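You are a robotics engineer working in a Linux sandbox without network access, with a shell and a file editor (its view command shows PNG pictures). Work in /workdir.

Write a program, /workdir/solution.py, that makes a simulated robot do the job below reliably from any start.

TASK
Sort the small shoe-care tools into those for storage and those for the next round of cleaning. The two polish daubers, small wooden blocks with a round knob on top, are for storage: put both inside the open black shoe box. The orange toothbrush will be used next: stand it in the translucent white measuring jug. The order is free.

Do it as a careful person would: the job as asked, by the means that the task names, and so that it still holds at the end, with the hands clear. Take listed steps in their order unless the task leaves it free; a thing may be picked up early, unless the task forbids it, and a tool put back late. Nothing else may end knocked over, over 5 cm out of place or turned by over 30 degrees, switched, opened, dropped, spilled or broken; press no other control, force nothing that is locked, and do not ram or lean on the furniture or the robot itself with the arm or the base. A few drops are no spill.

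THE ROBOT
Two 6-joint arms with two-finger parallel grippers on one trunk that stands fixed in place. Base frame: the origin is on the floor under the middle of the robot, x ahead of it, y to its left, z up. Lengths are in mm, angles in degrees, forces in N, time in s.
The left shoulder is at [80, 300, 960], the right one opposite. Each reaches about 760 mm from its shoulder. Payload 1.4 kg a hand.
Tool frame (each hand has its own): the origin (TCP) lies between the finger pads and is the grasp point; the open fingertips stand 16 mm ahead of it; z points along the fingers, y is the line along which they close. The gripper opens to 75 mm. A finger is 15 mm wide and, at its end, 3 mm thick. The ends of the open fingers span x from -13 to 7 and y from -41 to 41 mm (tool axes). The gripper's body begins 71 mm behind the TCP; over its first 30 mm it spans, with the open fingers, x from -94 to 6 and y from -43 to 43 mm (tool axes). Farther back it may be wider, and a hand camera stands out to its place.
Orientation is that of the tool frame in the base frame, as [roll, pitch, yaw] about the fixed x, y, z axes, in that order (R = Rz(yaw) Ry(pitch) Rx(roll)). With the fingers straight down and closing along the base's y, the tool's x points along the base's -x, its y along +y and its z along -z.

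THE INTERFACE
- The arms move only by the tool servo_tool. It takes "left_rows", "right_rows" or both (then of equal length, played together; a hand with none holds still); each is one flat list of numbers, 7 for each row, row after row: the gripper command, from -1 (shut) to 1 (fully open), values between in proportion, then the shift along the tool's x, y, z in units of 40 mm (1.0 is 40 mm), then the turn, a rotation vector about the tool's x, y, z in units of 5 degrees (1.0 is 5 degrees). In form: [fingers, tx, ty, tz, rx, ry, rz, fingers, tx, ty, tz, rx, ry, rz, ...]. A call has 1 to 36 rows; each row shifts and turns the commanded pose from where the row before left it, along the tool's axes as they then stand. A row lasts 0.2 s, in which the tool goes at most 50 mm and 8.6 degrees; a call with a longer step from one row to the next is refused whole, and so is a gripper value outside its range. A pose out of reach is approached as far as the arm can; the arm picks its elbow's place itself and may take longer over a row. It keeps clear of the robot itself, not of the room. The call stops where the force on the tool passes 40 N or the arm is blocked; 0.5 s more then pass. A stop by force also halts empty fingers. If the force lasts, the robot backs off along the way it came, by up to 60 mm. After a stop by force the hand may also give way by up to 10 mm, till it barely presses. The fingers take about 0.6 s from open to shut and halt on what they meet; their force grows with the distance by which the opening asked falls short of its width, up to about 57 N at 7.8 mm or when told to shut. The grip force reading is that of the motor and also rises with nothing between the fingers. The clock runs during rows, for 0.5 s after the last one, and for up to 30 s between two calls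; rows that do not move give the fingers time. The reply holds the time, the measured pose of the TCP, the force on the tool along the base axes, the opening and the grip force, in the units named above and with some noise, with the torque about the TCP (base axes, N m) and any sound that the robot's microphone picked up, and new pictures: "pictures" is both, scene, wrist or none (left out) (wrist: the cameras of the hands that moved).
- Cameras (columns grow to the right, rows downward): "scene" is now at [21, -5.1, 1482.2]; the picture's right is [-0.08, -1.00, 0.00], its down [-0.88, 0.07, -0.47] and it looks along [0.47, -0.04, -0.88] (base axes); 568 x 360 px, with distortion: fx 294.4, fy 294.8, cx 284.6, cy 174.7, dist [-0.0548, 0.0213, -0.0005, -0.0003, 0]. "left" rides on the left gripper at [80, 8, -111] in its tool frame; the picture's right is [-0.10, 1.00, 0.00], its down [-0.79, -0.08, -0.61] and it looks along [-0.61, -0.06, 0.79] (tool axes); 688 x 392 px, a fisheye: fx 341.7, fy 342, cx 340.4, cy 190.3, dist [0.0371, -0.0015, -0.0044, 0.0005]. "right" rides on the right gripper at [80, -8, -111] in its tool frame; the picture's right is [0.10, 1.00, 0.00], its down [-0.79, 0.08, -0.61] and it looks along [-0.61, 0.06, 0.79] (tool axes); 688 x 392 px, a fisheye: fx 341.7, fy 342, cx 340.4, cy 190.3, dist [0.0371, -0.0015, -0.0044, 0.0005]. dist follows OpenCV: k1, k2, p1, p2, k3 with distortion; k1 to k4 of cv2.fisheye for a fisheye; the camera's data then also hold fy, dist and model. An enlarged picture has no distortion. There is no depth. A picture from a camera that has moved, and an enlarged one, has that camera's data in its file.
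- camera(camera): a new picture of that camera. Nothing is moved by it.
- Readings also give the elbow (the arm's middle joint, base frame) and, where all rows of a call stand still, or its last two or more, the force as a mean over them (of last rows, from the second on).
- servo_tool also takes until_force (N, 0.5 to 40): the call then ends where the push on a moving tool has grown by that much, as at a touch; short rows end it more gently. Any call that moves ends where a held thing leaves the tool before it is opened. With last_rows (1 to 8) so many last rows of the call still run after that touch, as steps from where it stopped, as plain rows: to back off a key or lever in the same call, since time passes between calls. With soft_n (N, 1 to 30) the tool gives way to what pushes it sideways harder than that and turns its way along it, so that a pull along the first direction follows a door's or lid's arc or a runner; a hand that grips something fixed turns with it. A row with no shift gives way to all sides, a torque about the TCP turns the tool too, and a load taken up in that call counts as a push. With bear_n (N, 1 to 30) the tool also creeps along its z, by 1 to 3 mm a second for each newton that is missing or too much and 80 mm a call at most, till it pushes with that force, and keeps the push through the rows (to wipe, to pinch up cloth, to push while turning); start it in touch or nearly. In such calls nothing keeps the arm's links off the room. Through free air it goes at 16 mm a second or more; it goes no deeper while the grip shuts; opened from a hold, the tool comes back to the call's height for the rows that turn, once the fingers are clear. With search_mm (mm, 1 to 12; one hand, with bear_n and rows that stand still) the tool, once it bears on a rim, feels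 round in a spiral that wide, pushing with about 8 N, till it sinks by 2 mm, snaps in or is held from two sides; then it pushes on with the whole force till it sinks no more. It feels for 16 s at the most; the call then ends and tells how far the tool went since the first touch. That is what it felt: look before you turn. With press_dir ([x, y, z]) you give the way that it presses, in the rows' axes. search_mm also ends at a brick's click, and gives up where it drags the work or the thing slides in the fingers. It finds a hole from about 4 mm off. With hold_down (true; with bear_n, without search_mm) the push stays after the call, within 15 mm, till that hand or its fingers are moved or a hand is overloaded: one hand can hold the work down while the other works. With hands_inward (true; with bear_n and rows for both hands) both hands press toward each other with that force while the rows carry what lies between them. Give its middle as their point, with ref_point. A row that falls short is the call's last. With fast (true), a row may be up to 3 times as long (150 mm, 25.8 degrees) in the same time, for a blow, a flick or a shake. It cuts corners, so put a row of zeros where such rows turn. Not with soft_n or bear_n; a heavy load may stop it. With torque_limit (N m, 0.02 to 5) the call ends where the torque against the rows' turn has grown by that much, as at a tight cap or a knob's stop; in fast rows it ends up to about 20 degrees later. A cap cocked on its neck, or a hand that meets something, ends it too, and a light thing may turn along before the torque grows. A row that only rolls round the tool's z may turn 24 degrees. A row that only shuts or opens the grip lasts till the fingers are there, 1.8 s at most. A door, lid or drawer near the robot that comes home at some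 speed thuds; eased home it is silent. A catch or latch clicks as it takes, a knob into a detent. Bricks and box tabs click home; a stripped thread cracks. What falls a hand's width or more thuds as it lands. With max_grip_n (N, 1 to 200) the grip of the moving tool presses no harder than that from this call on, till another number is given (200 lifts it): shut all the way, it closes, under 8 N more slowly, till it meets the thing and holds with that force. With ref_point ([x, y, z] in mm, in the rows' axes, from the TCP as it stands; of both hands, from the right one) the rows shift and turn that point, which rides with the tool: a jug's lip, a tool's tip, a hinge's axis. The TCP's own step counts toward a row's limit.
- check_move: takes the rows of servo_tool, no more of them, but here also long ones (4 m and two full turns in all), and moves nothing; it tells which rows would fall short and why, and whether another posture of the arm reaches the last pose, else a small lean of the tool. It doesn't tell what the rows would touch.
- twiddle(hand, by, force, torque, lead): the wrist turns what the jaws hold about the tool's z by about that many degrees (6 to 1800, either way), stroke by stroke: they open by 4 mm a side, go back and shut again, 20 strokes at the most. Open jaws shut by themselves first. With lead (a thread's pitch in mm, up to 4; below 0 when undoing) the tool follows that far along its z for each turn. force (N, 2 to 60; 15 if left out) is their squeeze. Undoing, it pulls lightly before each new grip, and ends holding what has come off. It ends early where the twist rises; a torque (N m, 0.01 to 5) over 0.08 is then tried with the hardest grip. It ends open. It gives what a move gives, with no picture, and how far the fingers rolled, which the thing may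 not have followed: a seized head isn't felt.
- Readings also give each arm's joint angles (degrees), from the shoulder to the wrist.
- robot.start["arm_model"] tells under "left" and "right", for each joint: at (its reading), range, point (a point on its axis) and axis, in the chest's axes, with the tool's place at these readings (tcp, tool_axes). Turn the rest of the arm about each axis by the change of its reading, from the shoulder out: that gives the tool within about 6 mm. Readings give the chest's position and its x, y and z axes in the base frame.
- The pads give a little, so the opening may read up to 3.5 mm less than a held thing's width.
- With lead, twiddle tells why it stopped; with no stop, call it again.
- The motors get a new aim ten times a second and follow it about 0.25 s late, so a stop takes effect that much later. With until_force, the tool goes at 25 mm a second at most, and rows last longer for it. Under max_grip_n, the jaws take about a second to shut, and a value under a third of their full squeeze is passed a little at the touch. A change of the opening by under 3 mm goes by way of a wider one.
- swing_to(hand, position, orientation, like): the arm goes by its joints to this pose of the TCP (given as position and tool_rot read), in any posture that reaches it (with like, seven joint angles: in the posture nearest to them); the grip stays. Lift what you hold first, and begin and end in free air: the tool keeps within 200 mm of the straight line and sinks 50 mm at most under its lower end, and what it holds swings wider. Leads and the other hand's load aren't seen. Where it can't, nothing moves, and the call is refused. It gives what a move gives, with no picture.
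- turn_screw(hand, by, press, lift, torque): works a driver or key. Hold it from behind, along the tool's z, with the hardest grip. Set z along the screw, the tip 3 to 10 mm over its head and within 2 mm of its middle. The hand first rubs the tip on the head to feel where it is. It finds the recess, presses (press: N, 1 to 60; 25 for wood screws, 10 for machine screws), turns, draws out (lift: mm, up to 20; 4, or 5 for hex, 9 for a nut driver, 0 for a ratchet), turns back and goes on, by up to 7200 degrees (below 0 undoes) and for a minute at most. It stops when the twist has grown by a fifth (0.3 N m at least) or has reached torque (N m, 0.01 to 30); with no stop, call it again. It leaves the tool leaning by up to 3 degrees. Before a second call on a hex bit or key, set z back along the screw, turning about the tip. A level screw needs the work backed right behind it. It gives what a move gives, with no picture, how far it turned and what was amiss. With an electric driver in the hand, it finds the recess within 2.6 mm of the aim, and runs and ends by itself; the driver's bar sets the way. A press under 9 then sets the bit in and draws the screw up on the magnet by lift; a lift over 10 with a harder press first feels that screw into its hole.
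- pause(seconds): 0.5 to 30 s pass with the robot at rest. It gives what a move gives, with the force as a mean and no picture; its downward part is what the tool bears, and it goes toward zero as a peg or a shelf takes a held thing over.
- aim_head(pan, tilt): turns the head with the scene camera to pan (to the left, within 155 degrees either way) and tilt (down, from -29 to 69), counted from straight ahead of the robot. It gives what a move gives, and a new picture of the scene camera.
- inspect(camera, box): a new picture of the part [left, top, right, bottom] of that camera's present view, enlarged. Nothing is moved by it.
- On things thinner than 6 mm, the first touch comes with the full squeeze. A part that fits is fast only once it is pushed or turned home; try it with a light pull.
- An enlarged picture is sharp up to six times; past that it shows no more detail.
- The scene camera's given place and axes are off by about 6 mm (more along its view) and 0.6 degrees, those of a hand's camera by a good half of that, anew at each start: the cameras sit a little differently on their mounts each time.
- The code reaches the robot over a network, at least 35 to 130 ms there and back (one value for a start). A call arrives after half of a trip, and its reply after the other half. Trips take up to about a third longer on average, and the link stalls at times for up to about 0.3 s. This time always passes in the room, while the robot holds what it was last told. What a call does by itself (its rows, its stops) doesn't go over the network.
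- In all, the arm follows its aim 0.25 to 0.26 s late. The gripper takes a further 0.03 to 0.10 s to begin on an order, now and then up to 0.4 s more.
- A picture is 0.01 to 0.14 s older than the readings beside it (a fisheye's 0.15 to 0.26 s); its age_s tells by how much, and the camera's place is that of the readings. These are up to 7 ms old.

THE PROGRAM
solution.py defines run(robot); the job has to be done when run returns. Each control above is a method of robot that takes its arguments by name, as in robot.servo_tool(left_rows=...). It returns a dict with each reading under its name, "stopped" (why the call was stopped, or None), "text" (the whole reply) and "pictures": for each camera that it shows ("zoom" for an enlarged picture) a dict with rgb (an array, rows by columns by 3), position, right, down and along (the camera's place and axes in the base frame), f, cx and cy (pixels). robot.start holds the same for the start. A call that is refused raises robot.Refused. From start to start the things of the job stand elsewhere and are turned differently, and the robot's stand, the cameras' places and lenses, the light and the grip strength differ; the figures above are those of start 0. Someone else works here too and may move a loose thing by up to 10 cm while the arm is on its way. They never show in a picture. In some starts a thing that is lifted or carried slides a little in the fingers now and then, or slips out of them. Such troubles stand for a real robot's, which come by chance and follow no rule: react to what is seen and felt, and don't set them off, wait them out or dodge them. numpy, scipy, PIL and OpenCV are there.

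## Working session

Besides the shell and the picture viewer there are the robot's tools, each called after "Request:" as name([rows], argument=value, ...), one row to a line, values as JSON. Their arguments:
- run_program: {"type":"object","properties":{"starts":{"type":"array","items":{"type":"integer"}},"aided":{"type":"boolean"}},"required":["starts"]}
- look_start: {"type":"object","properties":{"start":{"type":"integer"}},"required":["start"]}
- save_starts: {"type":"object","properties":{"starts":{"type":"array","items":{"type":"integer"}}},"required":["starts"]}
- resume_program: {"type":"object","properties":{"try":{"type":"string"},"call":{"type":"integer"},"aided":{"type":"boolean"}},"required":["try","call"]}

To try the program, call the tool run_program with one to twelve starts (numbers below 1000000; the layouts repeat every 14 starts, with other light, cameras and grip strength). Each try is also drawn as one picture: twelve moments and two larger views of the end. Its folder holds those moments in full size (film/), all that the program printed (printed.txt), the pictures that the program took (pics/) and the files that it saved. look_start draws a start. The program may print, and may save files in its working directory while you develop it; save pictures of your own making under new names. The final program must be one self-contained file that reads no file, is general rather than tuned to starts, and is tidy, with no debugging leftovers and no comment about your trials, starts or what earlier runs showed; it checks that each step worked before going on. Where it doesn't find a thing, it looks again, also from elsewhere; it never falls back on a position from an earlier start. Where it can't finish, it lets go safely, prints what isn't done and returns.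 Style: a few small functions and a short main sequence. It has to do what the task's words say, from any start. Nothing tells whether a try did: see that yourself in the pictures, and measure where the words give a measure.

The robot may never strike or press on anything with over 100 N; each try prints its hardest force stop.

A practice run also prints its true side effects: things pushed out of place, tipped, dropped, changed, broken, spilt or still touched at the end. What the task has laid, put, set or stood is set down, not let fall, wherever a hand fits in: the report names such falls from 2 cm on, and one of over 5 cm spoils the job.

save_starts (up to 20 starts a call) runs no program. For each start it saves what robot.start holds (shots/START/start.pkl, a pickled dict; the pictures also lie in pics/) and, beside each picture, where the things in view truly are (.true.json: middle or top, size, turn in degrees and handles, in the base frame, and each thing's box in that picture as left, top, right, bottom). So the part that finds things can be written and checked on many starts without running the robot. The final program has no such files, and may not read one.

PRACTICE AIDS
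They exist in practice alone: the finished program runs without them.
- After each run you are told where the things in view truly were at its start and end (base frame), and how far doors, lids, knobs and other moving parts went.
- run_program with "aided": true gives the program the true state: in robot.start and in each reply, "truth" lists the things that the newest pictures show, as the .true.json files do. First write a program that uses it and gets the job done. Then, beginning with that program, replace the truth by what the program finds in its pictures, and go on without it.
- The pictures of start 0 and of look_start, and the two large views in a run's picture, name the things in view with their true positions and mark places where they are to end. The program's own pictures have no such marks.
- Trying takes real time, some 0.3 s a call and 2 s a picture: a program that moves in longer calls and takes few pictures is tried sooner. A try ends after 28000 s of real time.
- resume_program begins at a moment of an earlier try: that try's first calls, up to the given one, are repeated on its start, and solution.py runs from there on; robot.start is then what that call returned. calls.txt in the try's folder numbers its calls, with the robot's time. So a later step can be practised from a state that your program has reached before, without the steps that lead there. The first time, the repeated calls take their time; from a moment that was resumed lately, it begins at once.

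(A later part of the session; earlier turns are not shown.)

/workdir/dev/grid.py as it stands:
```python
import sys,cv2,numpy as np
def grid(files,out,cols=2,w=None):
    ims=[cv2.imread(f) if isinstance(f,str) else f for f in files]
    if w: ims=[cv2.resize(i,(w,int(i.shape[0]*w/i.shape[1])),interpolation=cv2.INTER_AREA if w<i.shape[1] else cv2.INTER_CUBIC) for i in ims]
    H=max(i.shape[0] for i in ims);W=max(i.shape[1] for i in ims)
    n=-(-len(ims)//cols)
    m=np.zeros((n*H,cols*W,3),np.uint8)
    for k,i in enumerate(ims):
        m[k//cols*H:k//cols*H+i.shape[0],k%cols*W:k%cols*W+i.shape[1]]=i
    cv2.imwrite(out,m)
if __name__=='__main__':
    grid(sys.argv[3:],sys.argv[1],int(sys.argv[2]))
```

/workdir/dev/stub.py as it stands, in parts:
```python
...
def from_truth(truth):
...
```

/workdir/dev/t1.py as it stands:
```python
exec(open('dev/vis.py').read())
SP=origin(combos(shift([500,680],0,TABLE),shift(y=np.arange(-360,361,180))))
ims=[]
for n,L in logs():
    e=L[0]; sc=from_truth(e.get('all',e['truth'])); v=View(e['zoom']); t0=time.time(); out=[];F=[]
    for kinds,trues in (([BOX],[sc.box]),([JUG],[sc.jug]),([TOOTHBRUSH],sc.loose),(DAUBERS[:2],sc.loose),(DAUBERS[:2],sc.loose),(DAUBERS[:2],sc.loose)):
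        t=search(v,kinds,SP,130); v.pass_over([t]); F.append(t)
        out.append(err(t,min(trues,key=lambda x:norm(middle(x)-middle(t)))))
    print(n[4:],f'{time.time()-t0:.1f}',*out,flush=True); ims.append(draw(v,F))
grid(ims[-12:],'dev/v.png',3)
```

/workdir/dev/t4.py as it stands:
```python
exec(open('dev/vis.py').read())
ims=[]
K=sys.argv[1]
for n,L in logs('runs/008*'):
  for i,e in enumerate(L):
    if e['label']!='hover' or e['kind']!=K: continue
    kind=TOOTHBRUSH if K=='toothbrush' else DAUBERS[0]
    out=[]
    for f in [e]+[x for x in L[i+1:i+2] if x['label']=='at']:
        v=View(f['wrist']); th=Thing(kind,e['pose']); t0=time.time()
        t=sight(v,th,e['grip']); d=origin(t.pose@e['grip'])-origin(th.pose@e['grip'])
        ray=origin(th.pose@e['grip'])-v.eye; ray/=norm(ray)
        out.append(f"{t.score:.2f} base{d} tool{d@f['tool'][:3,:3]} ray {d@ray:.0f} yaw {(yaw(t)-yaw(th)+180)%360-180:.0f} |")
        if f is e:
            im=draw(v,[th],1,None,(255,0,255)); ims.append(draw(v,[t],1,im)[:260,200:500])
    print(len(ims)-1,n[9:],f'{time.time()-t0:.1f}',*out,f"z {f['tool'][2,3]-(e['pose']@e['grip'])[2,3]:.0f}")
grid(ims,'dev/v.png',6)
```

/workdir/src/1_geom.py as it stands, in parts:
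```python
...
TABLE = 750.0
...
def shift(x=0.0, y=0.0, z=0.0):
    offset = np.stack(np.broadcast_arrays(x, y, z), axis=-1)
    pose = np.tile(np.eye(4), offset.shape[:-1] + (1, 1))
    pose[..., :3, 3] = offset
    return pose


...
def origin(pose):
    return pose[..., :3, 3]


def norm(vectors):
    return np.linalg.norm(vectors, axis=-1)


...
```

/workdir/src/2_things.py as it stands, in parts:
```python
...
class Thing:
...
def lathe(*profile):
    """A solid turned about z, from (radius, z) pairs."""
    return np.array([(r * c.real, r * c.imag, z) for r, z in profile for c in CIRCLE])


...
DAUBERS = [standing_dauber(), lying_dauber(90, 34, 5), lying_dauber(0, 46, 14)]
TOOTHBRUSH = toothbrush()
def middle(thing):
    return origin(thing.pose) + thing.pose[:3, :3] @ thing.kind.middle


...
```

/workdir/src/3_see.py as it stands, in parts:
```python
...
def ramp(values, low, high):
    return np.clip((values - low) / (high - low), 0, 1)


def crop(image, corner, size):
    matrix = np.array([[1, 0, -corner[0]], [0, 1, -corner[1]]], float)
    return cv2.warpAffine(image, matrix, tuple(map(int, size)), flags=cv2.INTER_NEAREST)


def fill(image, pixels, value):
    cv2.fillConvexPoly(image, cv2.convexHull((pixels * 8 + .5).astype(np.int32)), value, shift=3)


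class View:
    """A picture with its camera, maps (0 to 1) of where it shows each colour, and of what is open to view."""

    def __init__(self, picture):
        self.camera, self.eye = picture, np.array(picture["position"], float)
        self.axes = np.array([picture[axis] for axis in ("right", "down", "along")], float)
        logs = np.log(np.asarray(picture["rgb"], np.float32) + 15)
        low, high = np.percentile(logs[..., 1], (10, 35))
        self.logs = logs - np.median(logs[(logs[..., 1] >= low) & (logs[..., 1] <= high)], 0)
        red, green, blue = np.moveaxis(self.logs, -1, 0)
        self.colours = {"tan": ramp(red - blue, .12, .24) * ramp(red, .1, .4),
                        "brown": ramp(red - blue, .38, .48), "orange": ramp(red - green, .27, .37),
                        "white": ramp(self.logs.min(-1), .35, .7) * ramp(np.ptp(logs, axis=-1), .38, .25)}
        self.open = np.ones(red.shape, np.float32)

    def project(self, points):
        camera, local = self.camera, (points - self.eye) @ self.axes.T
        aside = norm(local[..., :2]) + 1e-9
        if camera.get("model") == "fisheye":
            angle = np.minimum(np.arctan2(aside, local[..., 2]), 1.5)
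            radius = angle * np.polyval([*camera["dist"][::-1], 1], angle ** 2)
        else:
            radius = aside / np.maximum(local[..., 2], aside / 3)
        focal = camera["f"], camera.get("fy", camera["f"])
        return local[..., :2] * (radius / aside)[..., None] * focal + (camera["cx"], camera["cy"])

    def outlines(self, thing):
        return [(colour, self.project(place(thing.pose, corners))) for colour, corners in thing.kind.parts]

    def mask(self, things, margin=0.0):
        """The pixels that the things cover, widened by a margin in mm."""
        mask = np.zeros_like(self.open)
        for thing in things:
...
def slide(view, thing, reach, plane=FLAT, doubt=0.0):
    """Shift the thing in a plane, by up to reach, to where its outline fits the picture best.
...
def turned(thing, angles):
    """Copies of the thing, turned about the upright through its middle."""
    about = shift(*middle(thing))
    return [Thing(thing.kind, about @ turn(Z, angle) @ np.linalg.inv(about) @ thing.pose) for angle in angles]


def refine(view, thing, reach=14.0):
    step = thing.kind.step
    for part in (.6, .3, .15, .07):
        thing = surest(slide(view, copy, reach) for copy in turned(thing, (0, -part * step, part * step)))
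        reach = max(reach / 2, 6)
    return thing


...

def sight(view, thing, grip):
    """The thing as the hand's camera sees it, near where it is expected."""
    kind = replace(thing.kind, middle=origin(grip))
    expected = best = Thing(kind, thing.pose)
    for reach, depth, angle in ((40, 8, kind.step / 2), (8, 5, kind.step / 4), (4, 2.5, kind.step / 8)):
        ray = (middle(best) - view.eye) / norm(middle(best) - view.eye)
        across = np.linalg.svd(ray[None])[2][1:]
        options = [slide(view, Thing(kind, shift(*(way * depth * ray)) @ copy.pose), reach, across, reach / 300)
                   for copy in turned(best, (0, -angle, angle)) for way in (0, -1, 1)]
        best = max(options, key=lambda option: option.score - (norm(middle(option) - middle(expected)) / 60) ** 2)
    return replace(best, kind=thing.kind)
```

View /workdir/dev/v.png

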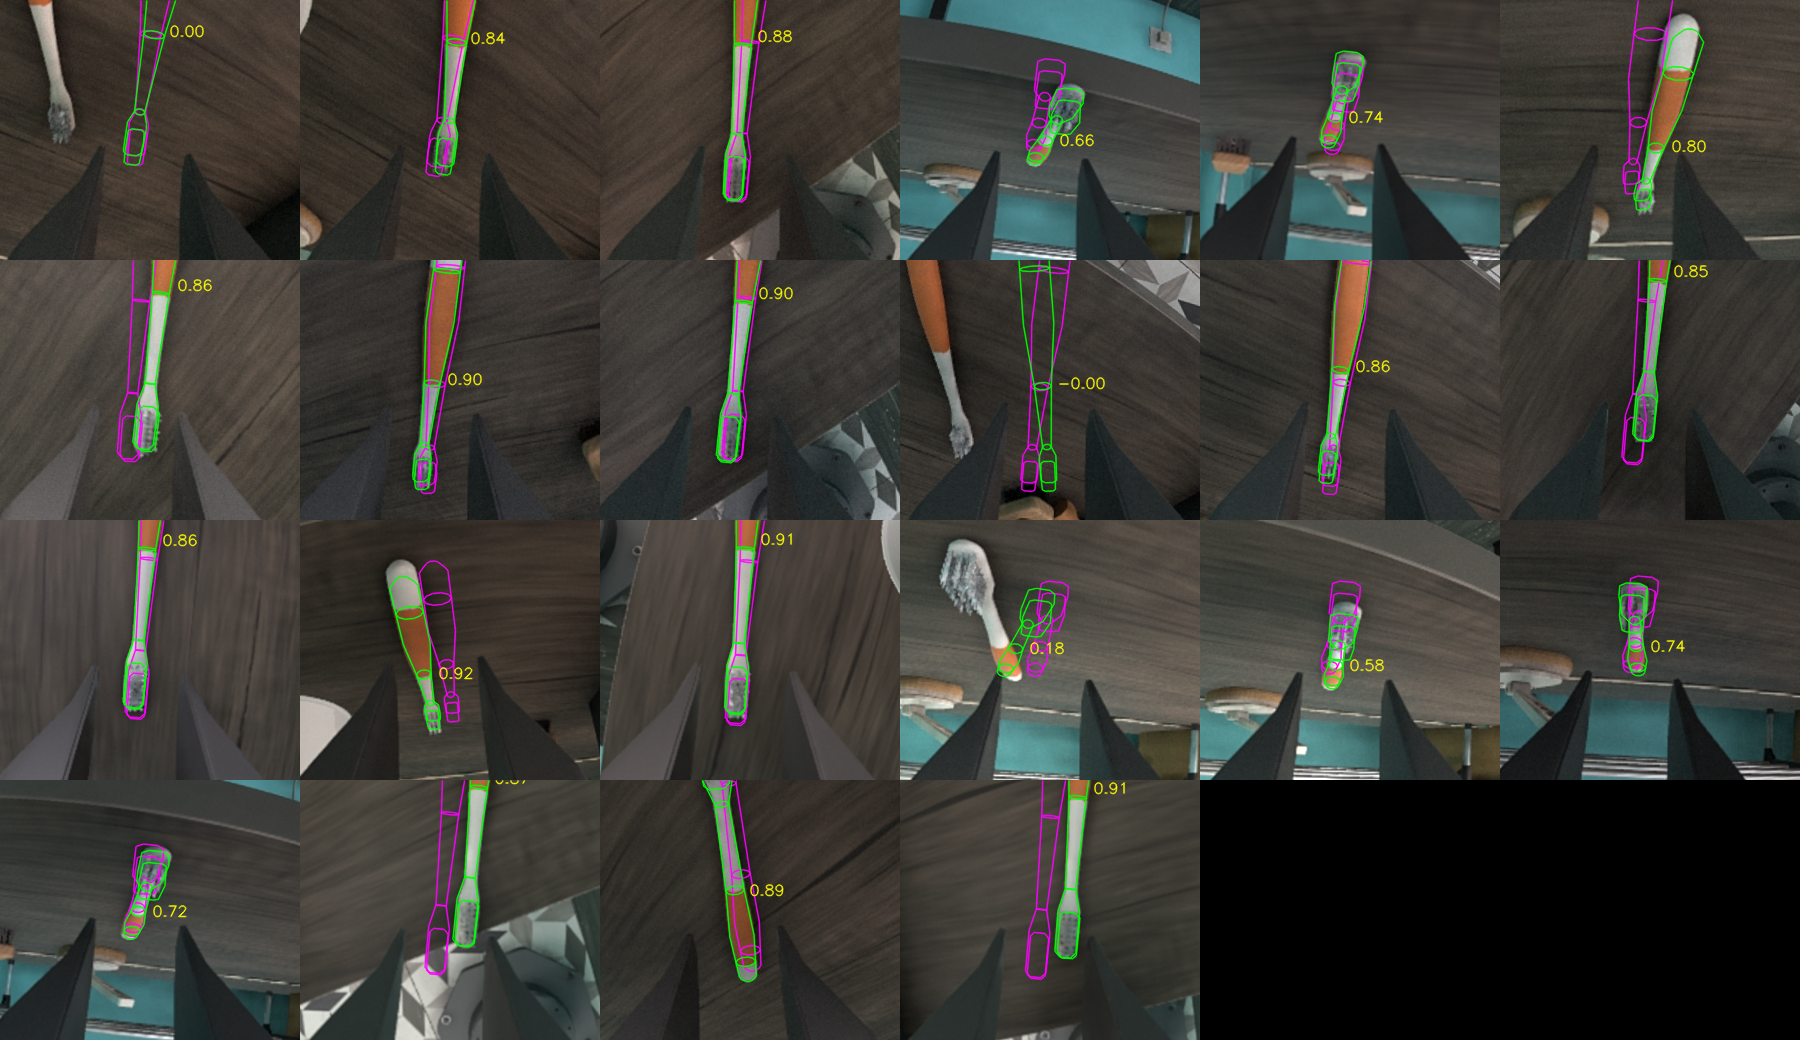

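View /workdir/dev/v1.png

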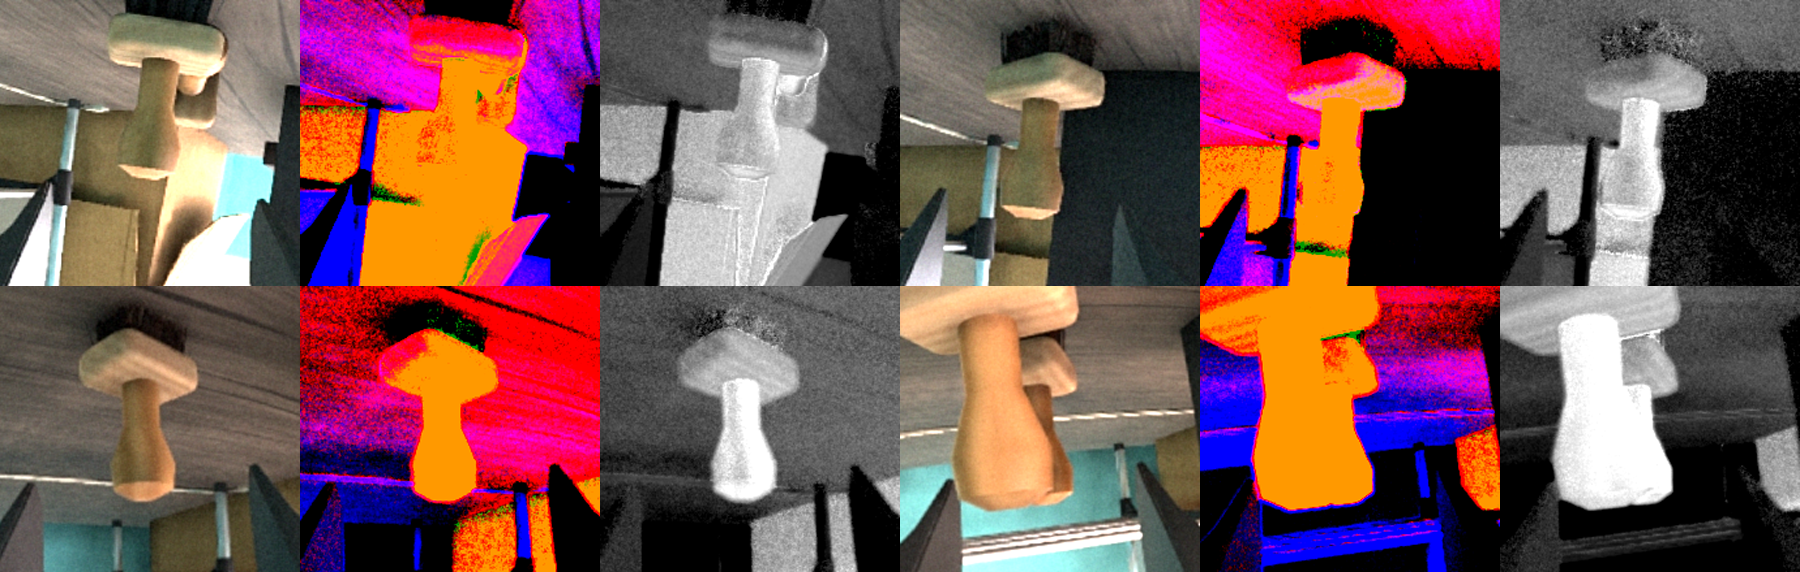

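```bash
cd /workdir && python3 - <<'E'
s=open('/workdir/src/3_see.py').read()
a=s.index('class View'); b=s.index('    def project')
s=s[:a]+'''class View:
    """A picture with its camera, and maps (0 to 1) of what is open to view and of where each colour is.
    Colours are reckoned against that of the table, as it looks within a radius of a centre."""

    def __init__(self, picture, centre, radius):
        self.camera, self.eye = picture, np.array(picture["position"], float)
        self.axes = np.array([picture[axis] for axis in ("right", "down", "along")], float)
        logs = np.log(np.asarray(picture["rgb"], np.float32) + 15)
        self.open = np.ones(logs.shape[:2], np.float32)
        spots = lathe(*[(radius * part ** .5, TABLE) for part in np.linspace(.1, 1, 12)]) + centre * (X + Y)
        table = self.sample(logs, spots)[self.sample(self.open, spots) > 0]
        self.logs = logs - np.median(table if len(table) > 20 else logs.reshape(-1, 3), 0)
        red, green, blue = np.moveaxis(self.logs, -1, 0)
        self.colours = {"tan": ramp(red - blue, .11, .23) * ramp(red, -.1, .3),
                        "brown": ramp(red - blue, .36, .46),
                        "orange": ramp(red - green, .25, .35),
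                        "white": ramp(self.logs.min(-1), .3, .65) * ramp(np.ptp(logs, axis=-1), .38, .25)}

    def sample(self, image, points):
        """What an image of the picture's size holds at the points; 0 beyond its border."""
        pixels = self.project(points).astype(np.float32)
        values = cv2.remap(image, pixels.reshape(-1, pixels.shape[-2], 2), None, cv2.INTER_NEAREST)
        return values.reshape(points.shape[:-1] + image.shape[2:])

'''+s[b:]
open('/workdir/src/3_see.py','w').write(s)
E
sed -i "s/v=View(f\['wrist'\]); th=Thing(kind,e\['pose'\])/v=View(f['wrist'],origin(e['pose']@e['grip']),50); th=Thing(kind,e['pose'])/" dev/t4.py
sed -i "s/View(e\['zoom'\])/View(e['zoom'],np.array([600,-30,750.]),200)/" dev/t1.py
python3 dev/t4.py toothbrush | cut -c1-80; python3 dev/t4.py dauber; cp dev/v.png dev/v1.png; python3 dev/t1.py
```

```text
0 14 0.2 0.00 base[ 0. -0.  0.] tool[ 0. -0. -0.] ray -0 yaw 6 | z 55
1 14 0.4 0.81 base[ 2.5  5.4 -6.6] tool[-3.1  4.2  7.2] ray 8 yaw 2 | 0.72 base[
2 14 0.4 0.79 base[ 1.1  3.  -5.6] tool[-3.3 -3.   4.7] ray 6 yaw 1 | 0.72 base[
3 15 0.2 0.44 base[-2.5  6.9 13. ] tool[ -8.6   7.1 -10. ] ray -5 yaw -2 | 0.26 
4 16 0.2 0.58 base[ 5.3 -1.9 -7.4] tool[ 1.7 -0.2  9.2] ray 7 yaw -2 | 0.27 base
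5 17 0.3 0.78 base[15.6 12.1  8.7] tool[-17.2  13.    2.3] ray 10 yaw -1 | 0.67 
6 17 0.4 0.83 base[ 6.  10.9 -3.7] tool[ 3.7 10.2  7. ] ray 5 yaw -1 | 0.81 base
7 20 0.4 0.86 base[ 4.4 -2.8 -9.6] tool[-3.8 -2.5  9.9] ray 10 yaw -1 | 0.80 bas
8 20 0.4 0.81 base[ 0.8  2.5 -5.6] tool[-3.2 -2.5  4.7] ray 5 yaw -1 | 0.76 base
9 22 0.3 -0.00 base[0. 0. 0.] tool[-0.  0.  0.] ray 0 yaw 9 | z 52
10 22 0.4 0.84 base[ -1.1  -1.3 -10.6] tool[ 3.  -0.8 10.3] ray 8 yaw -1 | 0.85 
11 22 0.4 0.76 base[  2.1 -14.3  -2.6] tool[11.1  5.4  7.9] ray 2 yaw 0 | 0.71 b
12 23 0.4 0.80 base[-2.   5.9 -0.3] tool[ 5.2 -2.2  2.6] ray -0 yaw -1 | 0.79 ba
13 24 0.2 0.89 base[  4.  -15.3   3.5] tool[ -5.5 -15.2  -0.7] ray 2 yaw -1 | 0.
14 24 0.4 0.85 base[-3.   6.9  2.1] tool[ 7.6 -1.8  1.1] ray -3 yaw 1 | 0.81 bas
15 25 0.1 0.62 base[ 11.2 -23.1   4.3] tool[ -6.7 -25.2   1. ] ray 2 yaw 1 | z 3
16 25 0.2 0.48 base[ 8.4  4.2 13.9] tool[-16.6   1.   -2.3] ray 5 yaw 1 | 0.36 b
17 26 0.2 0.52 base[ 3.6 -0.8  2.5] tool[-4.2 -1.3  0.9] ray 3 yaw 2 | 0.21 base
18 27 0.2 0.56 base[-1.6  1.8  3.6] tool[-1.6  1.7 -3.6] ray -2 yaw -1 | 0.34 ba
19 32 0.2 0.73 base[  9.  -21.5   0.6] tool[16.4 15.2  6.6] ray -0 yaw 0 | z 52
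20 32 0.5 0.87 base[ 2.8 -8.4  4.1] tool[-8.7 -4.1 -1.1] ray 3 yaw 0 | 0.69 base
21 32 0.4 0.70 base[  8.2 -19.4  -1.9] tool[12.  15.8  7.4] ray 2 yaw 1 | 0.66 b
0 14 0.3 0.97 base[ 4.4  3.1 -4.6] tool[-2.3  4.3  5.2] ray 5 yaw 0 | 0.95 base[ 6.8  1.1 -5.4] tool[-4.9  3.   6.5] ray 8 yaw 0 | z 3
1 14 0.3 0.91 base[ 7.7  2.6 -1. ] tool[-3.2  1.3  7.4] ray 8 yaw -6 | 0.65 base[ 8.2  1.5 -2.1] tool[-2.3  0.2  8.2] ray 8 yaw -11 | z -0
2 15 0.4 0.74 base[ 3.4  3.7 -1.5] tool[-2.4  1.4  4.5] ray 5 yaw -11 | 0.58 base[1.5 3.  1. ] tool[-2.7  1.8  1.3] ray 2 yaw -6 | z -2
3 15 0.3 0.97 base[ 2.9  0.1 -3.7] tool[1.6 2.3 3.7] ray 2 yaw 0 | 0.87 base[ 1.  -2.7 -5.7] tool[-1.7  2.3  5.7] ray 5 yaw 0 | z 3
4 16 0.3 0.03 base[ 0.4  1.1 -1. ] tool[1.4 0.1 0.7] ray -0 yaw -28 | 0.00 base[0. 0. 0.] tool[ 0.  0. -0.] ray -0 yaw 11 | z -1
5 16 0.3 0.93 base[ 6.8 -9.8  3.2] tool[-7.5 -5.8  7.8] ray 10 yaw -6 | 0.75 base[ 9.  -9.7  3.8] tool[-9.  -4.8  9.3] ray 13 yaw -11 | z -0
6 17 0.4 0.72 base[ 5.2  6.2 -4.2] tool[-1.2  2.6  8.7] ray 8 yaw 39 | 0.48 base[ 6.8  9.6 -3.6] tool[-3.5  4.7 10.8] ray 10 yaw 39 | z 1
7 17 0.3 0.05 base[ 0.4 -5.9 10.9] tool[-9.9 -1.  -7.5] ray -3 yaw -17 | 0.00 base[ 0. -0.  0.] tool[-0. -0.  0.] ray 0 yaw 28 | z 3
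8 20 0.3 0.89 base[  0.9 -14.3  -3.8] tool[-13.5   3.2   5.2] ray 10 yaw -6 | 0.83 base[ -1.2 -17.3  -1.8] tool[-17.    1.5   3.6] ray 13 yaw -11 | z -1
9 20 0.4 0.50 base[3.4 4.6 5. ] tool[-7.3 -1.   2.1] ray 5 yaw 17 | 0.33 base[  0.4 -10.5  27.1] tool[-17.8  -5.1 -22.3] ray -8 yaw 11 | z 0
10 20 0.4 0.75 base[ 6.3 -4.8 14.2] tool[-14.1  -6.8  -4.5] ray 2 yaw 6 | 0.64 base[ 9.  -2.3 12.9] tool[-14.8  -5.6  -0.9] ray 8 yaw 11 | z 2
11 22 0.4 0.83 base[ 8.5 -7.8 12.6] tool[-15.9  -6.   -2. ] ray 5 yaw 6 | 0.51 base[ 8.7 -6.6 11.7] tool[-15.2  -4.8  -1.4] ray 8 yaw 6 | z 1
12 22 0.4 0.28 base[-9.8  3.4 -2.6] tool[ 2.6 10.4  0.5] ray -0 yaw 11 | 0.16 base[-11.2   6.6   2.4] tool[-2.8 12.9  0.1] ray 2 yaw -6 | z 1
13 22 0.4 0.19 base[ -1.1 -24.5   5.5] tool[ -4.2 -24.5  -3.5] ray -0 yaw 6 | 0.19 base[  0.2 -23.1   5. ] tool[ -4.7 -23.1  -2.2] ray 2 yaw 0 | z 2
14 22 0.4 0.93 base[  5.7 -11.5  13.1] tool[-16.7  -7.1  -2.5] ray 5 yaw 0 | 0.90 base[  7.9 -11.9  10.9] tool[-16.8  -6.3   0.5] ray 10 yaw 0 | z 1
15 23 0.4 0.12 base[ 2.4 -0.  -9.4] tool[ 5.4 -0.   8.1] ray 5 yaw -28 | 0.26 base[-16.  -28.4 -11.1] tool[ 19.1 -28.4  -4.3] ray -13 yaw -11 | z -0
16 23 0.4 0.94 base[  0.1  -1.4 -13.7] tool[ 6.6 -1.  12.1] ray 8 yaw 0 | 0.95 base[ 0.8 -2.6 -8.7] tool[ 2.8 -1.4  8.5] ray 5 yaw 0 | z 2
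17 24 0.4 0.63 base[ 4.  -4.9 -2.5] tool[ 2.6 -6.2  0.9] ray -0 yaw -6 | 0.54 base[ 2.7 -3.  -1.1] tool[ 1.1 -4.   0.5] ray 0 yaw -6 | z 3
18 24 0.4 0.67 base[-0.4 -9.3  7.9] tool[-4.6 -7.8 -8.2] ray -5 yaw 11 | 0.19 base[ 2.  -6.1  7.6] tool[-6.  -6.3 -4.7] ray 0 yaw -6 | z -0
19 25 0.4 0.60 base[ 2.3 -9.6  6.9] tool[-9.7 -7.   1. ] ray 5 yaw -6 | 0.73 base[  3.2 -10.1   6.2] tool[-9.8 -7.   2.4] ray 8 yaw -6 | z 2
20 25 0.4 0.92 base[ 5.2 -9.6 -1.5] tool[-3.5 -9.7  3.9] ray 6 yaw -6 | 0.90 base[ 5.5 -5.4 -0.3] tool[-4.4 -5.5  3.2] ray 5 yaw 0 | z 0
21 26 0.4 0.17 base[  1.7 -10.6  -7.4] tool[  6.9 -10.7   2.9] ray -0 yaw -28 | 0.10 base[  0.4 -14.4   3.1] tool[ -0.6 -13.9  -4.7] ray -3 yaw -28 | z 2
22 26 0.4 0.92 base[ 6.7 -5.5 -2.3] tool[-5.2 -3.9  6.1] ray 8 yaw 0 | 0.92 base[ 7.1 -3.4 -2.2] tool[-5.2 -1.7  6. ] ray 8 yaw 6 | z 2
23 27 0.4 0.92 base[ 8.5 -2.3  1. ] tool[-6.9 -0.7  5.6] ray 8 yaw 0 | 0.93 base[11.1 -0.9  1.9] tool[-9.2  1.2  6.5] ray 11 yaw 0 | z 0
24 27 0.3 0.97 base[ 5.  -6.8 -3. ] tool[-7.1 -0.   5.4] ray 8 yaw 0 | 0.95 base[ 3.7 -8.5 -1.1] tool[-8.3 -2.2  3.8] ray 8 yaw 0 | z 3
25 32 0.4 0.00 base[-0. -0.  0.] tool[ 0. -0. -0.] ray -0 yaw -39 | 0.00 base[0. 0. 0.] tool[0. 0. 0.] ray 0 yaw 0 | z 1
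26 32 0.3 0.89 base[-4.8 -3.4 -3.3] tool[-5.9 -0.1  3.3] ray 5 yaw 0 | 0.77 base[-5.5 -3.7 -2.1] tool[-6.6 -0.2  2.1] ray 5 yaw 0 | z 1
start0 3.4 sho 0.73 (6,1,-0) mea 0.94 (6,-3,1) too 0.76 (6,0,-0) dau0 0.72 (6,1,-3) dau0 0.66 (9,1,-10) dau1 0.33 (288,-253,112)
start5 3.3 sho 0.62 (-14,2,0) mea 0.88 (-11,8,2) too 0.67 (-9,5,-0) dau0 0.77 (-9,5,2) dau0 0.66 (-12,4,-14) dau0 0.38 (237,-242,-41)
start5 3.4 sho 0.61 (-14,2,2) mea 0.87 (-11,8,2) too 0.67 (-11,5,-0) dau0 0.74 (-9,5,2) dau0 0.64 (-12,4,-14) dau0 0.37 (238,-242,-41)
start7 3.3 sho 0.76 (7,8,0) mea 0.94 (6,2,2) too 0.79 (7,4,-1) dau0 0.76 (9,6,2) dau1 0.65 (44,9,-100) dau0 0.30 (166,-262,19)
start14 3.4 sho 0.75 (7,1,0) mea 0.95 (10,-4,1) too 0.79 (8,-1,-0) dau0 0.71 (9,-1,-4) dau0 0.69 (12,1,-3) dau1 0.34 (297,-257,114)
start15 3.4 sho 0.74 (9,8,-0) mea 0.94 (14,2,0) too 0.81 (11,5,-0) dau0 0.84 (9,7,1) dau0 0.82 (13,7,-8) dau1 0.36 (241,-191,158)
start16 3.3 sho 0.73 (19,5,-0) mea 0.96 (13,2,0) too 0.77 (17,3,-0) dau0 0.78 (17,5,10) dau0 0.78 (16,5,-2) dau1 0.35 (183,-168,179)
start17 3.3 sho 0.71 (4,11,-0) mea 0.94 (6,12,1) too 0.69 (7,12,-0) dau0 0.80 (6,12,-4) dau0 0.74 (7,14,7) dau0 0.35 (65,-175,61)
start20 3.3 sho 0.72 (5,3,-1) mea 0.96 (-0,4,-1) too 0.72 (6,3,-1) dau0 0.81 (5,5,0) dau0 0.71 (6,4,-6) dau1 0.31 (126,-234,-166)
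start22 3.4 sho 0.85 (2,8,-0) mea 0.93 (0,10,2) too 0.79 (2,9,0) dau0 0.76 (1,10,3) dau0 0.74 (1,10,-8) dau1 0.35 (113,-273,-175)
start23 3.5 sho 0.69 (-5,-5,-0) mea 0.91 (-1,-2,-0) too 0.76 (-4,-3,-0) dau0 0.75 (-1,-1,-3) dau0 0.76 (-4,-3,4) dau1 0.34 (55,-276,177)
start24 3.6 sho 0.75 (-6,-5,0) mea 0.78 (-3,-3,4) too 0.71 (-3,-5,0) dau0 0.83 (-3,-4,-2) dau0 0.79 (-3,-2,1) dau0 0.35 (160,-252,64)
start25 3.6 sho 0.71 (0,-4,-0) mea 0.91 (7,-7,-2) too 0.80 (5,-5,0) dau0 0.80 (4,-3,3) dau0 0.78 (5,-3,-4) dau1 0.33 (131,-233,122)
start26 3.6 sho 0.69 (-6,-5,1) mea 0.96 (3,-10,-0) too 0.74 (-1,-5,2) dau0 0.77 (-2,-5,2) dau0 0.71 (-2,-4,-8) dau1 0.33 (46,-230,152)
start27 3.6 sho 0.72 (11,2,-1) mea 0.93 (10,-3,1) too 0.84 (11,0,0) dau0 0.80 (14,1,4) dau0 0.79 (13,1,-2) dau1 0.33 (202,-175,139)
start32 3.7 sho 0.84 (6,3,-0) mea 0.96 (3,-6,3) too 0.80 (7,-3,0) dau0 0.84 (6,2,-1) dau0 0.77 (11,3,5) dau0 0.35 (210,-232,86)
```

```bash
cd /workdir && python3 - <<'E'
s=open('/workdir/src/3_see.py').read()
s=s.replace('def __init__(self, picture, centre, radius):','def __init__(self, picture, centre, radius, things=()):')
s=s.replace('as it looks within a radius of a centre.','as it looks between the things near a centre.')
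s=s.replace("[self.sample(self.open, spots) > 0]","[self.sample(1 - self.mask(things, 8), spots) > 0]")
open('/workdir/src/3_see.py','w').write(s)
E
cat > dev/t6.py <<'E'
exec(open('dev/vis.py').read())
np.set_printoptions(precision=2)
for n,L in logs('runs/008*'):
  for i,e in enumerate(L):
    if e['label']!='hover': continue
    kind=TOOTHBRUSH if e['kind']=='toothbrush' else DAUBERS[0]
    sc=from_truth(e['all']); th=Thing(kind,e['pose'])
    v=View(e['wrist'],origin(e['pose']@e['grip']),90,[sc.box,sc.jug]+sc.loose); out=[]
    t=sight(v,th,e['grip'])
    def stat(t,i,name):
        m=np.zeros_like(v.open); o=v.outlines(t); fill(m,o[i][1],1)
        for c,p in o[i+1:]: fill(m,p,0)
        m=cv2.erode(m,np.ones((3,3)))>0; l=v.logs[m]
        if len(l): out.append(f'{name} rb{np.percentile(l[:,0]-l[:,2],(15,50))} rg{np.median(l[:,0]-l[:,1]):.2f} l{np.percentile(l[:,0],(15,50))}')
    if kind is TOOTHBRUSH: stat(t,4,'or');stat(t,1,'neck');stat(t,3,'bri')
    else: stat(t,0,'blk');stat(t,2,'knob')
    ref=np.log(e['wrist']['rgb'][0,0]+15.)-v.logs[0,0]
    print(e['kind'][0],n[9:],f'{t.score:.2f}',f'ref {np.exp(ref[1]):.0f} {ref[0]-ref[2]:.2f}',*out)
E
python3 dev/t6.py | sort -s -k1,1
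```

```text
TOPPLED {'name': 'brown polish dauber', 'centre': [649.0, 26.0, 770.0], 'size': [46.0, 34.0, 80.0], 'yaw': -112.0, 'tilt': 104, 'foot_top_z': [738.0, 802.0]}
TOPPLED {'name': 'brown polish dauber', 'centre': [649.0, 26.0, 770.0], 'size': [46.0, 34.0, 80.0], 'yaw': -112.0, 'tilt': 104, 'foot_top_z': [738.0, 802.0]}
TOPPLED {'name': 'brown polish dauber', 'centre': [649.0, 26.0, 770.0], 'size': [46.0, 34.0, 80.0], 'yaw': -112.0, 'tilt': 104, 'foot_top_z': [738.0, 802.0]}
TOPPLED {'name': 'brown polish dauber', 'centre': [649.0, 26.0, 770.0], 'size': [46.0, 34.0, 80.0], 'yaw': -112.0, 'tilt': 104, 'foot_top_z': [738.0, 802.0]}
TOPPLED {'name': 'brown polish dauber', 'centre': [649.0, 26.0, 770.0], 'size': [46.0, 34.0, 80.0], 'yaw': -112.0, 'tilt': 104, 'foot_top_z': [738.0, 802.0]}
TOPPLED {'name': 'brown polish dauber', 'centre': [483.0, 198.0, 774.0], 'size': [46.0, 34.0, 80.0], 'yaw': 180.0, 'tilt': 104, 'foot_top_z': [742.0, 806.0]}
d 14 0.94 ref 63 0.19 blk rb[0.23 0.27] rg0.12 l[0.6 0.8] knob rb[0.45 0.52] rg0.23 l[0.66 0.84]
d 14 0.89 ref 65 0.05 blk rb[0.23 0.34] rg0.17 l[0.25 0.39] knob rb[0.5  0.57] rg0.27 l[0.23 0.3 ]
d 15 0.81 ref 52 0.15 blk rb[0.19 0.29] rg0.14 l[0.36 0.59] knob rb[0.37 0.47] rg0.20 l[0.22 0.45]
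d 15 0.98 ref 56 0.12 blk rb[0.31 0.34] rg0.16 l[0.54 0.76] knob rb[0.52 0.56] rg0.25 l[0.5  0.76]
d 16 0.70 ref 83 0.10 blk rb[0.29 0.36] rg0.17 l[0.29 0.61] knob rb[0.53 0.62] rg0.30 l[0.17 0.5 ]
d 16 0.90 ref 72 0.09 blk rb[0.32 0.37] rg0.20 l[0.24 0.36] knob rb[0.55 0.62] rg0.32 l[0.46 0.55]
d 17 0.77 ref 61 0.10 blk rb[0.18 0.31] rg0.14 l[0.16 0.41] knob rb[0.38 0.47] rg0.17 l[0.18 0.31]
d 17 0.47 ref 101 0.05 blk rb[0.42 0.43] rg0.33 l[0.72 0.74] knob rb[0.63 0.7 ] rg0.48 l[-0.12  0.26]
d 20 0.88 ref 58 0.06 blk rb[0.36 0.4 ] rg0.21 l[0.57 0.86] knob rb[0.6  0.66] rg0.32 l[0.7  0.89]
d 20 0.44 ref 73 0.07 blk rb[0.08 0.22] rg0.11 l[-0.03  0.32] knob rb[0.25 0.33] rg0.11 l[-0.04  0.04]
d 20 0.83 ref 56 0.09 blk rb[0.25 0.3 ] rg0.15 l[0.39 0.53] knob rb[0.34 0.46] rg0.20 l[0.19 0.29]
d 22 0.89 ref 60 0.13 blk rb[0.24 0.28] rg0.12 l[0.34 0.44] knob rb[0.42 0.48] rg0.21 l[0.22 0.34]
d 22 0.42 ref 83 0.05 blk rb[0.1  0.29] rg0.13 l[-0.08  0.19] knob rb[0.43 0.46] rg0.26 l[0.15 0.73]
d 22 0.11 ref 59 0.17 blk rb[-0.04  0.21] rg0.08 l[-0.55  0.21] knob rb[-0.19 -0.14] rg-0.11 l[0.  0.1]
d 22 0.94 ref 59 0.12 blk rb[0.26 0.29] rg0.13 l[0.49 0.61] knob rb[0.49 0.59] rg0.28 l[0.54 0.62]
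d 23 0.82 ref 71 0.11 blk rb[0.22 0.26] rg0.13 l[0.3  0.44] knob rb[0.45 0.53] rg0.24 l[0.35 0.53]
d 23 0.94 ref 64 0.10 blk rb[0.26 0.29] rg0.15 l[0.56 0.7 ] knob rb[0.5  0.58] rg0.29 l[0.68 0.8 ]
d 24 0.82 ref 65 0.20 blk rb[0.23 0.28] rg0.12 l[0.47 0.69] knob rb[0.33 0.47] rg0.18 l[0.29 0.41]
d 24 0.65 ref 65 0.16 blk rb[0.18 0.28] rg0.14 l[0.16 0.36] knob rb[0.33 0.4 ] rg0.14 l[-0.01  0.15]
d 25 0.67 ref 65 0.22 blk rb[0.26 0.32] rg0.14 l[0.3  0.41] knob rb[0.48 0.58] rg0.27 l[0.38 0.49]
d 25 0.95 ref 60 0.24 blk rb[0.23 0.27] rg0.14 l[0.61 0.75] knob rb[0.48 0.53] rg0.24 l[0.63 0.75]
d 26 0.52 ref 60 0.20 blk rb[0.29 0.37] rg0.21 l[0.3  0.72] knob rb[0.5  0.57] rg0.30 l[0.4  0.83]
d 26 0.94 ref 61 0.26 blk rb[0.24 0.29] rg0.13 l[0.57 0.7 ] knob rb[0.47 0.54] rg0.25 l[0.61 0.72]
d 27 0.92 ref 57 0.09 blk rb[0.22 0.29] rg0.13 l[0.32 0.47] knob rb[0.44 0.53] rg0.26 l[0.47 0.58]
d 27 0.97 ref 67 0.12 blk rb[0.27 0.29] rg0.14 l[0.57 0.7 ] knob rb[0.51 0.57] rg0.27 l[0.66 0.79]
d 32 0.57 ref 70 0.15 blk rb[0.3  0.32] rg0.13 l[0.82 0.86] knob rb[0.47 0.56] rg0.26 l[0.28 0.48]
d 32 0.94 ref 60 0.17 blk rb[0.24 0.27] rg0.12 l[0.41 0.63] knob rb[0.45 0.5 ] rg0.23 l[0.31 0.65]
t 14 0.00 ref 70 0.28 or rb[-0.04 -0.01] rg0.00 l[-0.02  0.04] neck rb[-0.04 -0.02] rg-0.01 l[-0.15 -0.08] bri rb[-0.04 -0.01] rg-0.01 l[-0.05  0.  ]
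t 14 0.80 ref 64 0.27 or rb[0.73 0.78] rg0.43 l[0.75 0.94] neck rb[-0.21 -0.17] rg-0.08 l[0.77 0.93] bri rb[-0.22 -0.2 ] rg-0.09 l[0.17 0.39]
t 14 0.77 ref 72 0.24 or rb[0.74 0.78] rg0.44 l[0.82 0.87] neck rb[-0.13 -0.12] rg-0.05 l[0.85 0.91] bri rb[-0.2  -0.14] rg-0.08 l[0.14 0.31]
t 15 0.40 ref 77 -0.00 or rb[-0.07  0.52] rg0.32 l[0.65 0.85] neck rb[-0.14 -0.11] rg-0.07 l[0.61 0.72] bri rb[-0.22 -0.13] rg-0.06 l[0.01 0.24]
t 16 0.56 ref 75 0.07 or rb[0.06 0.58] rg0.37 l[0.76 0.87] neck rb[-0.11 -0.09] rg-0.04 l[0.7  0.79] bri rb[-0.14 -0.11] rg-0.04 l[0.24 0.44]
t 17 0.77 ref 72 0.16 or rb[0.62 0.73] rg0.39 l[0.62 0.85] neck rb[-0.18 -0.16] rg-0.10 l[0.69 0.88] bri rb[-0.2  -0.17] rg-0.09 l[0.29 0.5 ]
t 17 0.82 ref 88 0.16 or rb[0.69 0.75] rg0.40 l[0.72 0.77] neck rb[-0.15 -0.14] rg-0.08 l[0.79 0.83] bri rb[-0.19 -0.17] rg-0.08 l[0.24 0.48]
t 20 0.87 ref 65 0.09 or rb[0.75 0.79] rg0.42 l[0.77 0.88] neck rb[-0.18 -0.15] rg-0.09 l[0.75 0.86] bri rb[-0.22 -0.19] rg-0.10 l[0.28 0.47]
t 20 0.80 ref 70 0.09 or rb[0.74 0.78] rg0.42 l[0.85 0.9 ] neck rb[-0.14 -0.12] rg-0.06 l[0.89 0.95] bri rb[-0.21 -0.14] rg-0.08 l[0.23 0.42]
t 22 -0.00 ref 66 0.15 or rb[-0.03 -0.01] rg-0.01 l[-0.09 -0.03] neck rb[-0.03 -0.  ] rg-0.00 l[-0.14 -0.04] bri rb[-0.01  0.02] rg0.02 l[-0.19  0.  ]
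t 22 0.83 ref 70 0.12 or rb[0.7  0.75] rg0.42 l[0.77 0.97] neck rb[-0.17 -0.13] rg-0.07 l[0.78 0.94] bri rb[-0.24 -0.21] rg-0.12 l[0.12 0.42]
t 22 0.72 ref 64 0.11 or rb[0.76 0.8 ] rg0.43 l[0.86 0.91] neck rb[-0.14 -0.13] rg-0.08 l[0.84 0.88] bri rb[-0.18 -0.15] rg-0.10 l[0.16 0.31]
t 23 0.80 ref 82 0.13 or rb[0.65 0.71] rg0.38 l[0.65 0.74] neck rb[-0.15 -0.14] rg-0.09 l[0.72 0.81] bri rb[-0.22 -0.18] rg-0.11 l[0.19 0.53]
t 24 0.91 ref 61 0.22 or rb[0.66 0.74] rg0.41 l[0.7  0.78] neck rb[-0.15 -0.13] rg-0.06 l[0.91 1.  ] bri rb[-0.19 -0.17] rg-0.08 l[0.63 0.76]
t 24 0.85 ref 77 0.16 or rb[0.72 0.78] rg0.43 l[0.79 0.85] neck rb[-0.12 -0.11] rg-0.05 l[0.83 0.89] bri rb[-0.16 -0.14] rg-0.06 l[0.37 0.54]
t 25 0.58 ref 95 0.15 or rb[0.53 0.68] rg0.39 l[0.79 0.84] neck rb[-0.12 -0.11] rg-0.05 l[0.79 0.9 ] bri rb[-0.17 -0.12] rg-0.06 l[-0.39  0.63]
t 25 0.46 ref 91 0.10 or rb[0.31 0.55] rg0.34 l[0.74 0.9 ] bri rb[-0.19 -0.13] rg-0.06 l[0.18 0.56]
t 26 0.51 ref 67 0.08 or rb[0.04 0.52] rg0.33 l[0.73 0.88] neck rb[-0.1  -0.07] rg-0.02 l[0.74 0.88] bri rb[-0.14 -0.11] rg-0.05 l[0.04 0.38]
t 27 0.53 ref 75 0.05 or rb[-0.05  0.58] rg0.35 l[0.76 0.91] neck rb[-0.13 -0.1 ] rg-0.05 l[0.69 0.88] bri rb[-0.19 -0.14] rg-0.07 l[0.14 0.47]
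t 32 0.73 ref 82 0.13 or rb[0.71 0.76] rg0.42 l[0.74 0.8 ] neck rb[-0.13 -0.11] rg-0.07 l[0.8  0.86] bri rb[-0.19 -0.13] rg-0.09 l[0.26 0.44]
t 32 0.87 ref 61 0.18 or rb[0.58 0.69] rg0.39 l[0.65 0.7 ] neck rb[-0.16 -0.15] rg-0.08 l[0.85 0.88] bri rb[-0.17 -0.16] rg-0.09 l[0.68 0.77]
t 32 0.75 ref 74 0.13 or rb[0.74 0.77] rg0.42 l[0.84 0.9 ] neck rb[-0.13 -0.12] rg-0.06 l[0.88 0.95] bri rb[-0.21 -0.17] rg-0.11 l[0.28 0.39]
```

```bash
cd /workdir && grep -h "CHANGED at hover" runs/00[5-8]*/trace.txt | cut -c1-170; python3 - <<'E'
s=open('/workdir/src/3_see.py').read()
a=s.index('def sight')
s=s[:a]+'''def sight(view, thing, grip):
    """The thing as the hand's camera sees it; a fit far from the expected place has to be clearly better."""
    kind = replace(thing.kind, middle=origin(grip))
    expected = best = Thing(kind, thing.pose)
    for reach, depths, angle in ((70, (-75, -50, -25, -10, 10, 30, 60), 5), (10, (-8, 8), kind.step / 4),
                                 (5, (-4, 4), kind.step / 8)):
        ray = (middle(best) - view.eye) / norm(middle(best) - view.eye)
        across = np.linalg.svd(ray[None])[2][1:]
        options = [slide(view, Thing(kind, shift(*(depth * ray)) @ copy.pose), reach, across, reach / 200)
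                   for copy in turned(best, (0, -angle, angle)) for depth in (0, *depths)]
        best = max(options, key=lambda fit: fit.score - min(norm(middle(fit) - middle(expected)) / 65, .4) ** 2)
    return replace(best, kind=thing.kind)
'''
open('/workdir/src/3_see.py','w').write(s)
E
cat > dev/opt.py <<'E'
exec(open('dev/vis.py').read())
D=[]
def recol(v,p):
    logs=np.log(v.camera['rgb'].astype(np.float32)+p['k']); ref=np.log(np.exp(v.ref)-15+p['k']); l=logs-ref
    red,green,blue=np.moveaxis(l,-1,0)
    R=lambda x,n:ramp(x,p[n]-p[n+'w']/2,p[n]+p[n+'w']/2)
    mn=np.minimum(np.minimum(red,green),blue); mx=np.maximum(np.maximum(logs[...,0],logs[...,1]),logs[...,2])-np.minimum(np.minimum(logs[...,0],logs[...,1]),logs[...,2])
    v.colours=dict(tan=R(red-blue,'t')*R(red,'tb'),brown=R(red-blue,'b'),orange=R(red-green,'o'),white=R(mn,'w')*(1-R(mx,'c')))
for n,L in logs('runs/008*'):
  for i,e in enumerate(L):
    sc=from_truth([t for t in e['all'] if t.get('tilt',0)<30])
    if e['label']=='hover':
        kind=TOOTHBRUSH if e['kind']=='toothbrush' else DAUBERS[0]; th=Thing(kind,e['pose'])
        v=View(e['wrist'],origin(e['pose']@e['grip']),90,[sc.box,sc.jug]+sc.loose)
        t=sight(v,th,e['grip']); T=[t] if t.score>.35 else []; g='w'+kind.name[0]
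    elif i==0:
        v=View(e['zoom'],np.array([600,-30,750.]),200); T=[refine(v,t,25) for t in sc.loose+[sc.box,sc.jug]]; g='o'
    else: continue
    v.ref=np.log(v.camera['rgb'][0,0]+15.).astype(np.float32)-v.logs[0,0]; v.logs=None; v.colours=None
    if T: D.append((v,T,g))
def ev(p):
    S={}
    for v,T,g in D:
        recol(v,p)
        for t in T:
            ray=middle(t)-v.eye; S.setdefault(g+t.kind.name[0] if g=='o' else g,[]).append(slide(v,t,3,np.linalg.svd(ray[None])[2][1:]).score)
        v.colours=None
    return np.mean([np.mean(np.log(s)) for s in S.values()]),{k:(round(float(np.mean(s)),2),round(float(min(s)),2)) for k,s in S.items()}
p=dict(k=15,t=.17,tw=.12,tb=.1,tbw=.4,b=.41,bw=.1,o=.3,ow=.1,w=.47,ww=.35,c=.315,cw=.13)
best,S=ev(p); print(best,S)
for it in range(2):
  for k,st in dict(k=4,t=.025,tb=.07,tbw=.1,b=.025,o=.03,w=.07,ww=.1,c=.04).items():
    for sg in (1,-1):
        imp=False
        while True:
            q=dict(p); q[k]+=sg*st
            if q['k']<3 or q['tbw']<.19 or q['ww']<.19: break
            b,s=ev(q)
            if b<=best+.001: break
            best,S,p,imp=b,s,q,True
        if imp: break
  print(best,S,{k:round(v,3) for k,v in p.items()},flush=True)
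E
timeout 550 python3 dev/opt.py
```

```text
  CHANGED at hover toothbrush [526.0, -87.0, 758.0] -> [526.0, -155.0, 758.0] 11 -73.0 -71.0
  CHANGED at hover toothbrush [518.0, -98.0, 758.0] -> [527.0, -162.0, 758.0] 11 29.0 31.0
  CHANGED at hover toothbrush [512.0, -102.0, 758.0] -> [530.0, -179.0, 758.0] 2 26.0 23.0
  CHANGED at hover toothbrush [628.0, -101.0, 758.0] -> [569.0, -168.0, 758.0] 0 -166.0 -160.0
  CHANGED at hover toothbrush [470.0, -29.0, 758.0] -> [474.0, -22.0, 758.0] 8 153.0 152.0
-0.25091903075817473 {'od': (0.77, 0.7), 'ot': (0.77, 0.7), 'os': (0.74, 0.68), 'om': (0.93, 0.78), 'wd': (0.8, 0.42), 'wt': (0.72, 0.42)}
-0.18659904777674108 {'od': (0.84, 0.75), 'ot': (0.82, 0.76), 'os': (0.76, 0.71), 'om': (0.94, 0.85), 'wd': (0.83, 0.39), 'wt': (0.82, 0.6)} {'k': 3, 't': 0.145, 'tw': 0.12, 'tb': 0.03, 'tbw': 0.2, 'b': 0.385, 'bw': 0.1, 'o': 0.27, 'ow': 0.1, 'w': 0.26, 'ww': 0.25, 'c': 0.315, 'cw': 0.13}
-0.18659904777674108 {'od': (0.84, 0.75), 'ot': (0.82, 0.76), 'os': (0.76, 0.71), 'om': (0.94, 0.85), 'wd': (0.83, 0.39), 'wt': (0.82, 0.6)} {'k': 3, 't': 0.145, 'tw': 0.12, 'tb': 0.03, 'tbw': 0.2, 'b': 0.385, 'bw': 0.1, 'o': 0.27, 'ow': 0.1, 'w': 0.26, 'ww': 0.25, 'c': 0.315, 'cw': 0.13}
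```

```bash
cd /workdir && python3 - <<'E'
s=open('/workdir/src/3_see.py').read()
s=s.replace('np.float32) + 15)','np.float32) + 5)').replace('ramp(red, -.1, .3)','ramp(red, -.1, .15)').replace('.36, .46','.41, .51').replace('.25, .35','.28, .38').replace('.3, .65','.17, .45').replace('.38, .25','.41, .28')
open('/workdir/src/3_see.py','w').write(s)
E
cat > dev/t5.py <<'E'
exec(open('dev/vis.py').read())
ims=[]
for n,L in list(logs('runs/008*'))[:12]:
    e=[e for e in L if e['label']=='overview'][-1]; sc=from_truth([t for t in e['all'] if t.get('tilt',0)<30])
    v=View(e['zoom'],np.array([600,-30,750.]),200); r,g,b=np.moveaxis(v.logs,-1,0)
    c=v.project(middle(sc.box)).astype(int)-(110,75)
    for im in (v.camera['rgb'][...,::-1],np.dstack([ramp(r-b,.3,.8)]*3)*255,np.dstack([ramp(r-g,.1,.4)]*3)*255):
        ims.append(crop(np.ascontiguousarray(im).astype(np.uint8),c,(220,130)))
grid(ims,'dev/v1.png',6,310)
E
python3 dev/t5.py
```

```text
(no output)
```

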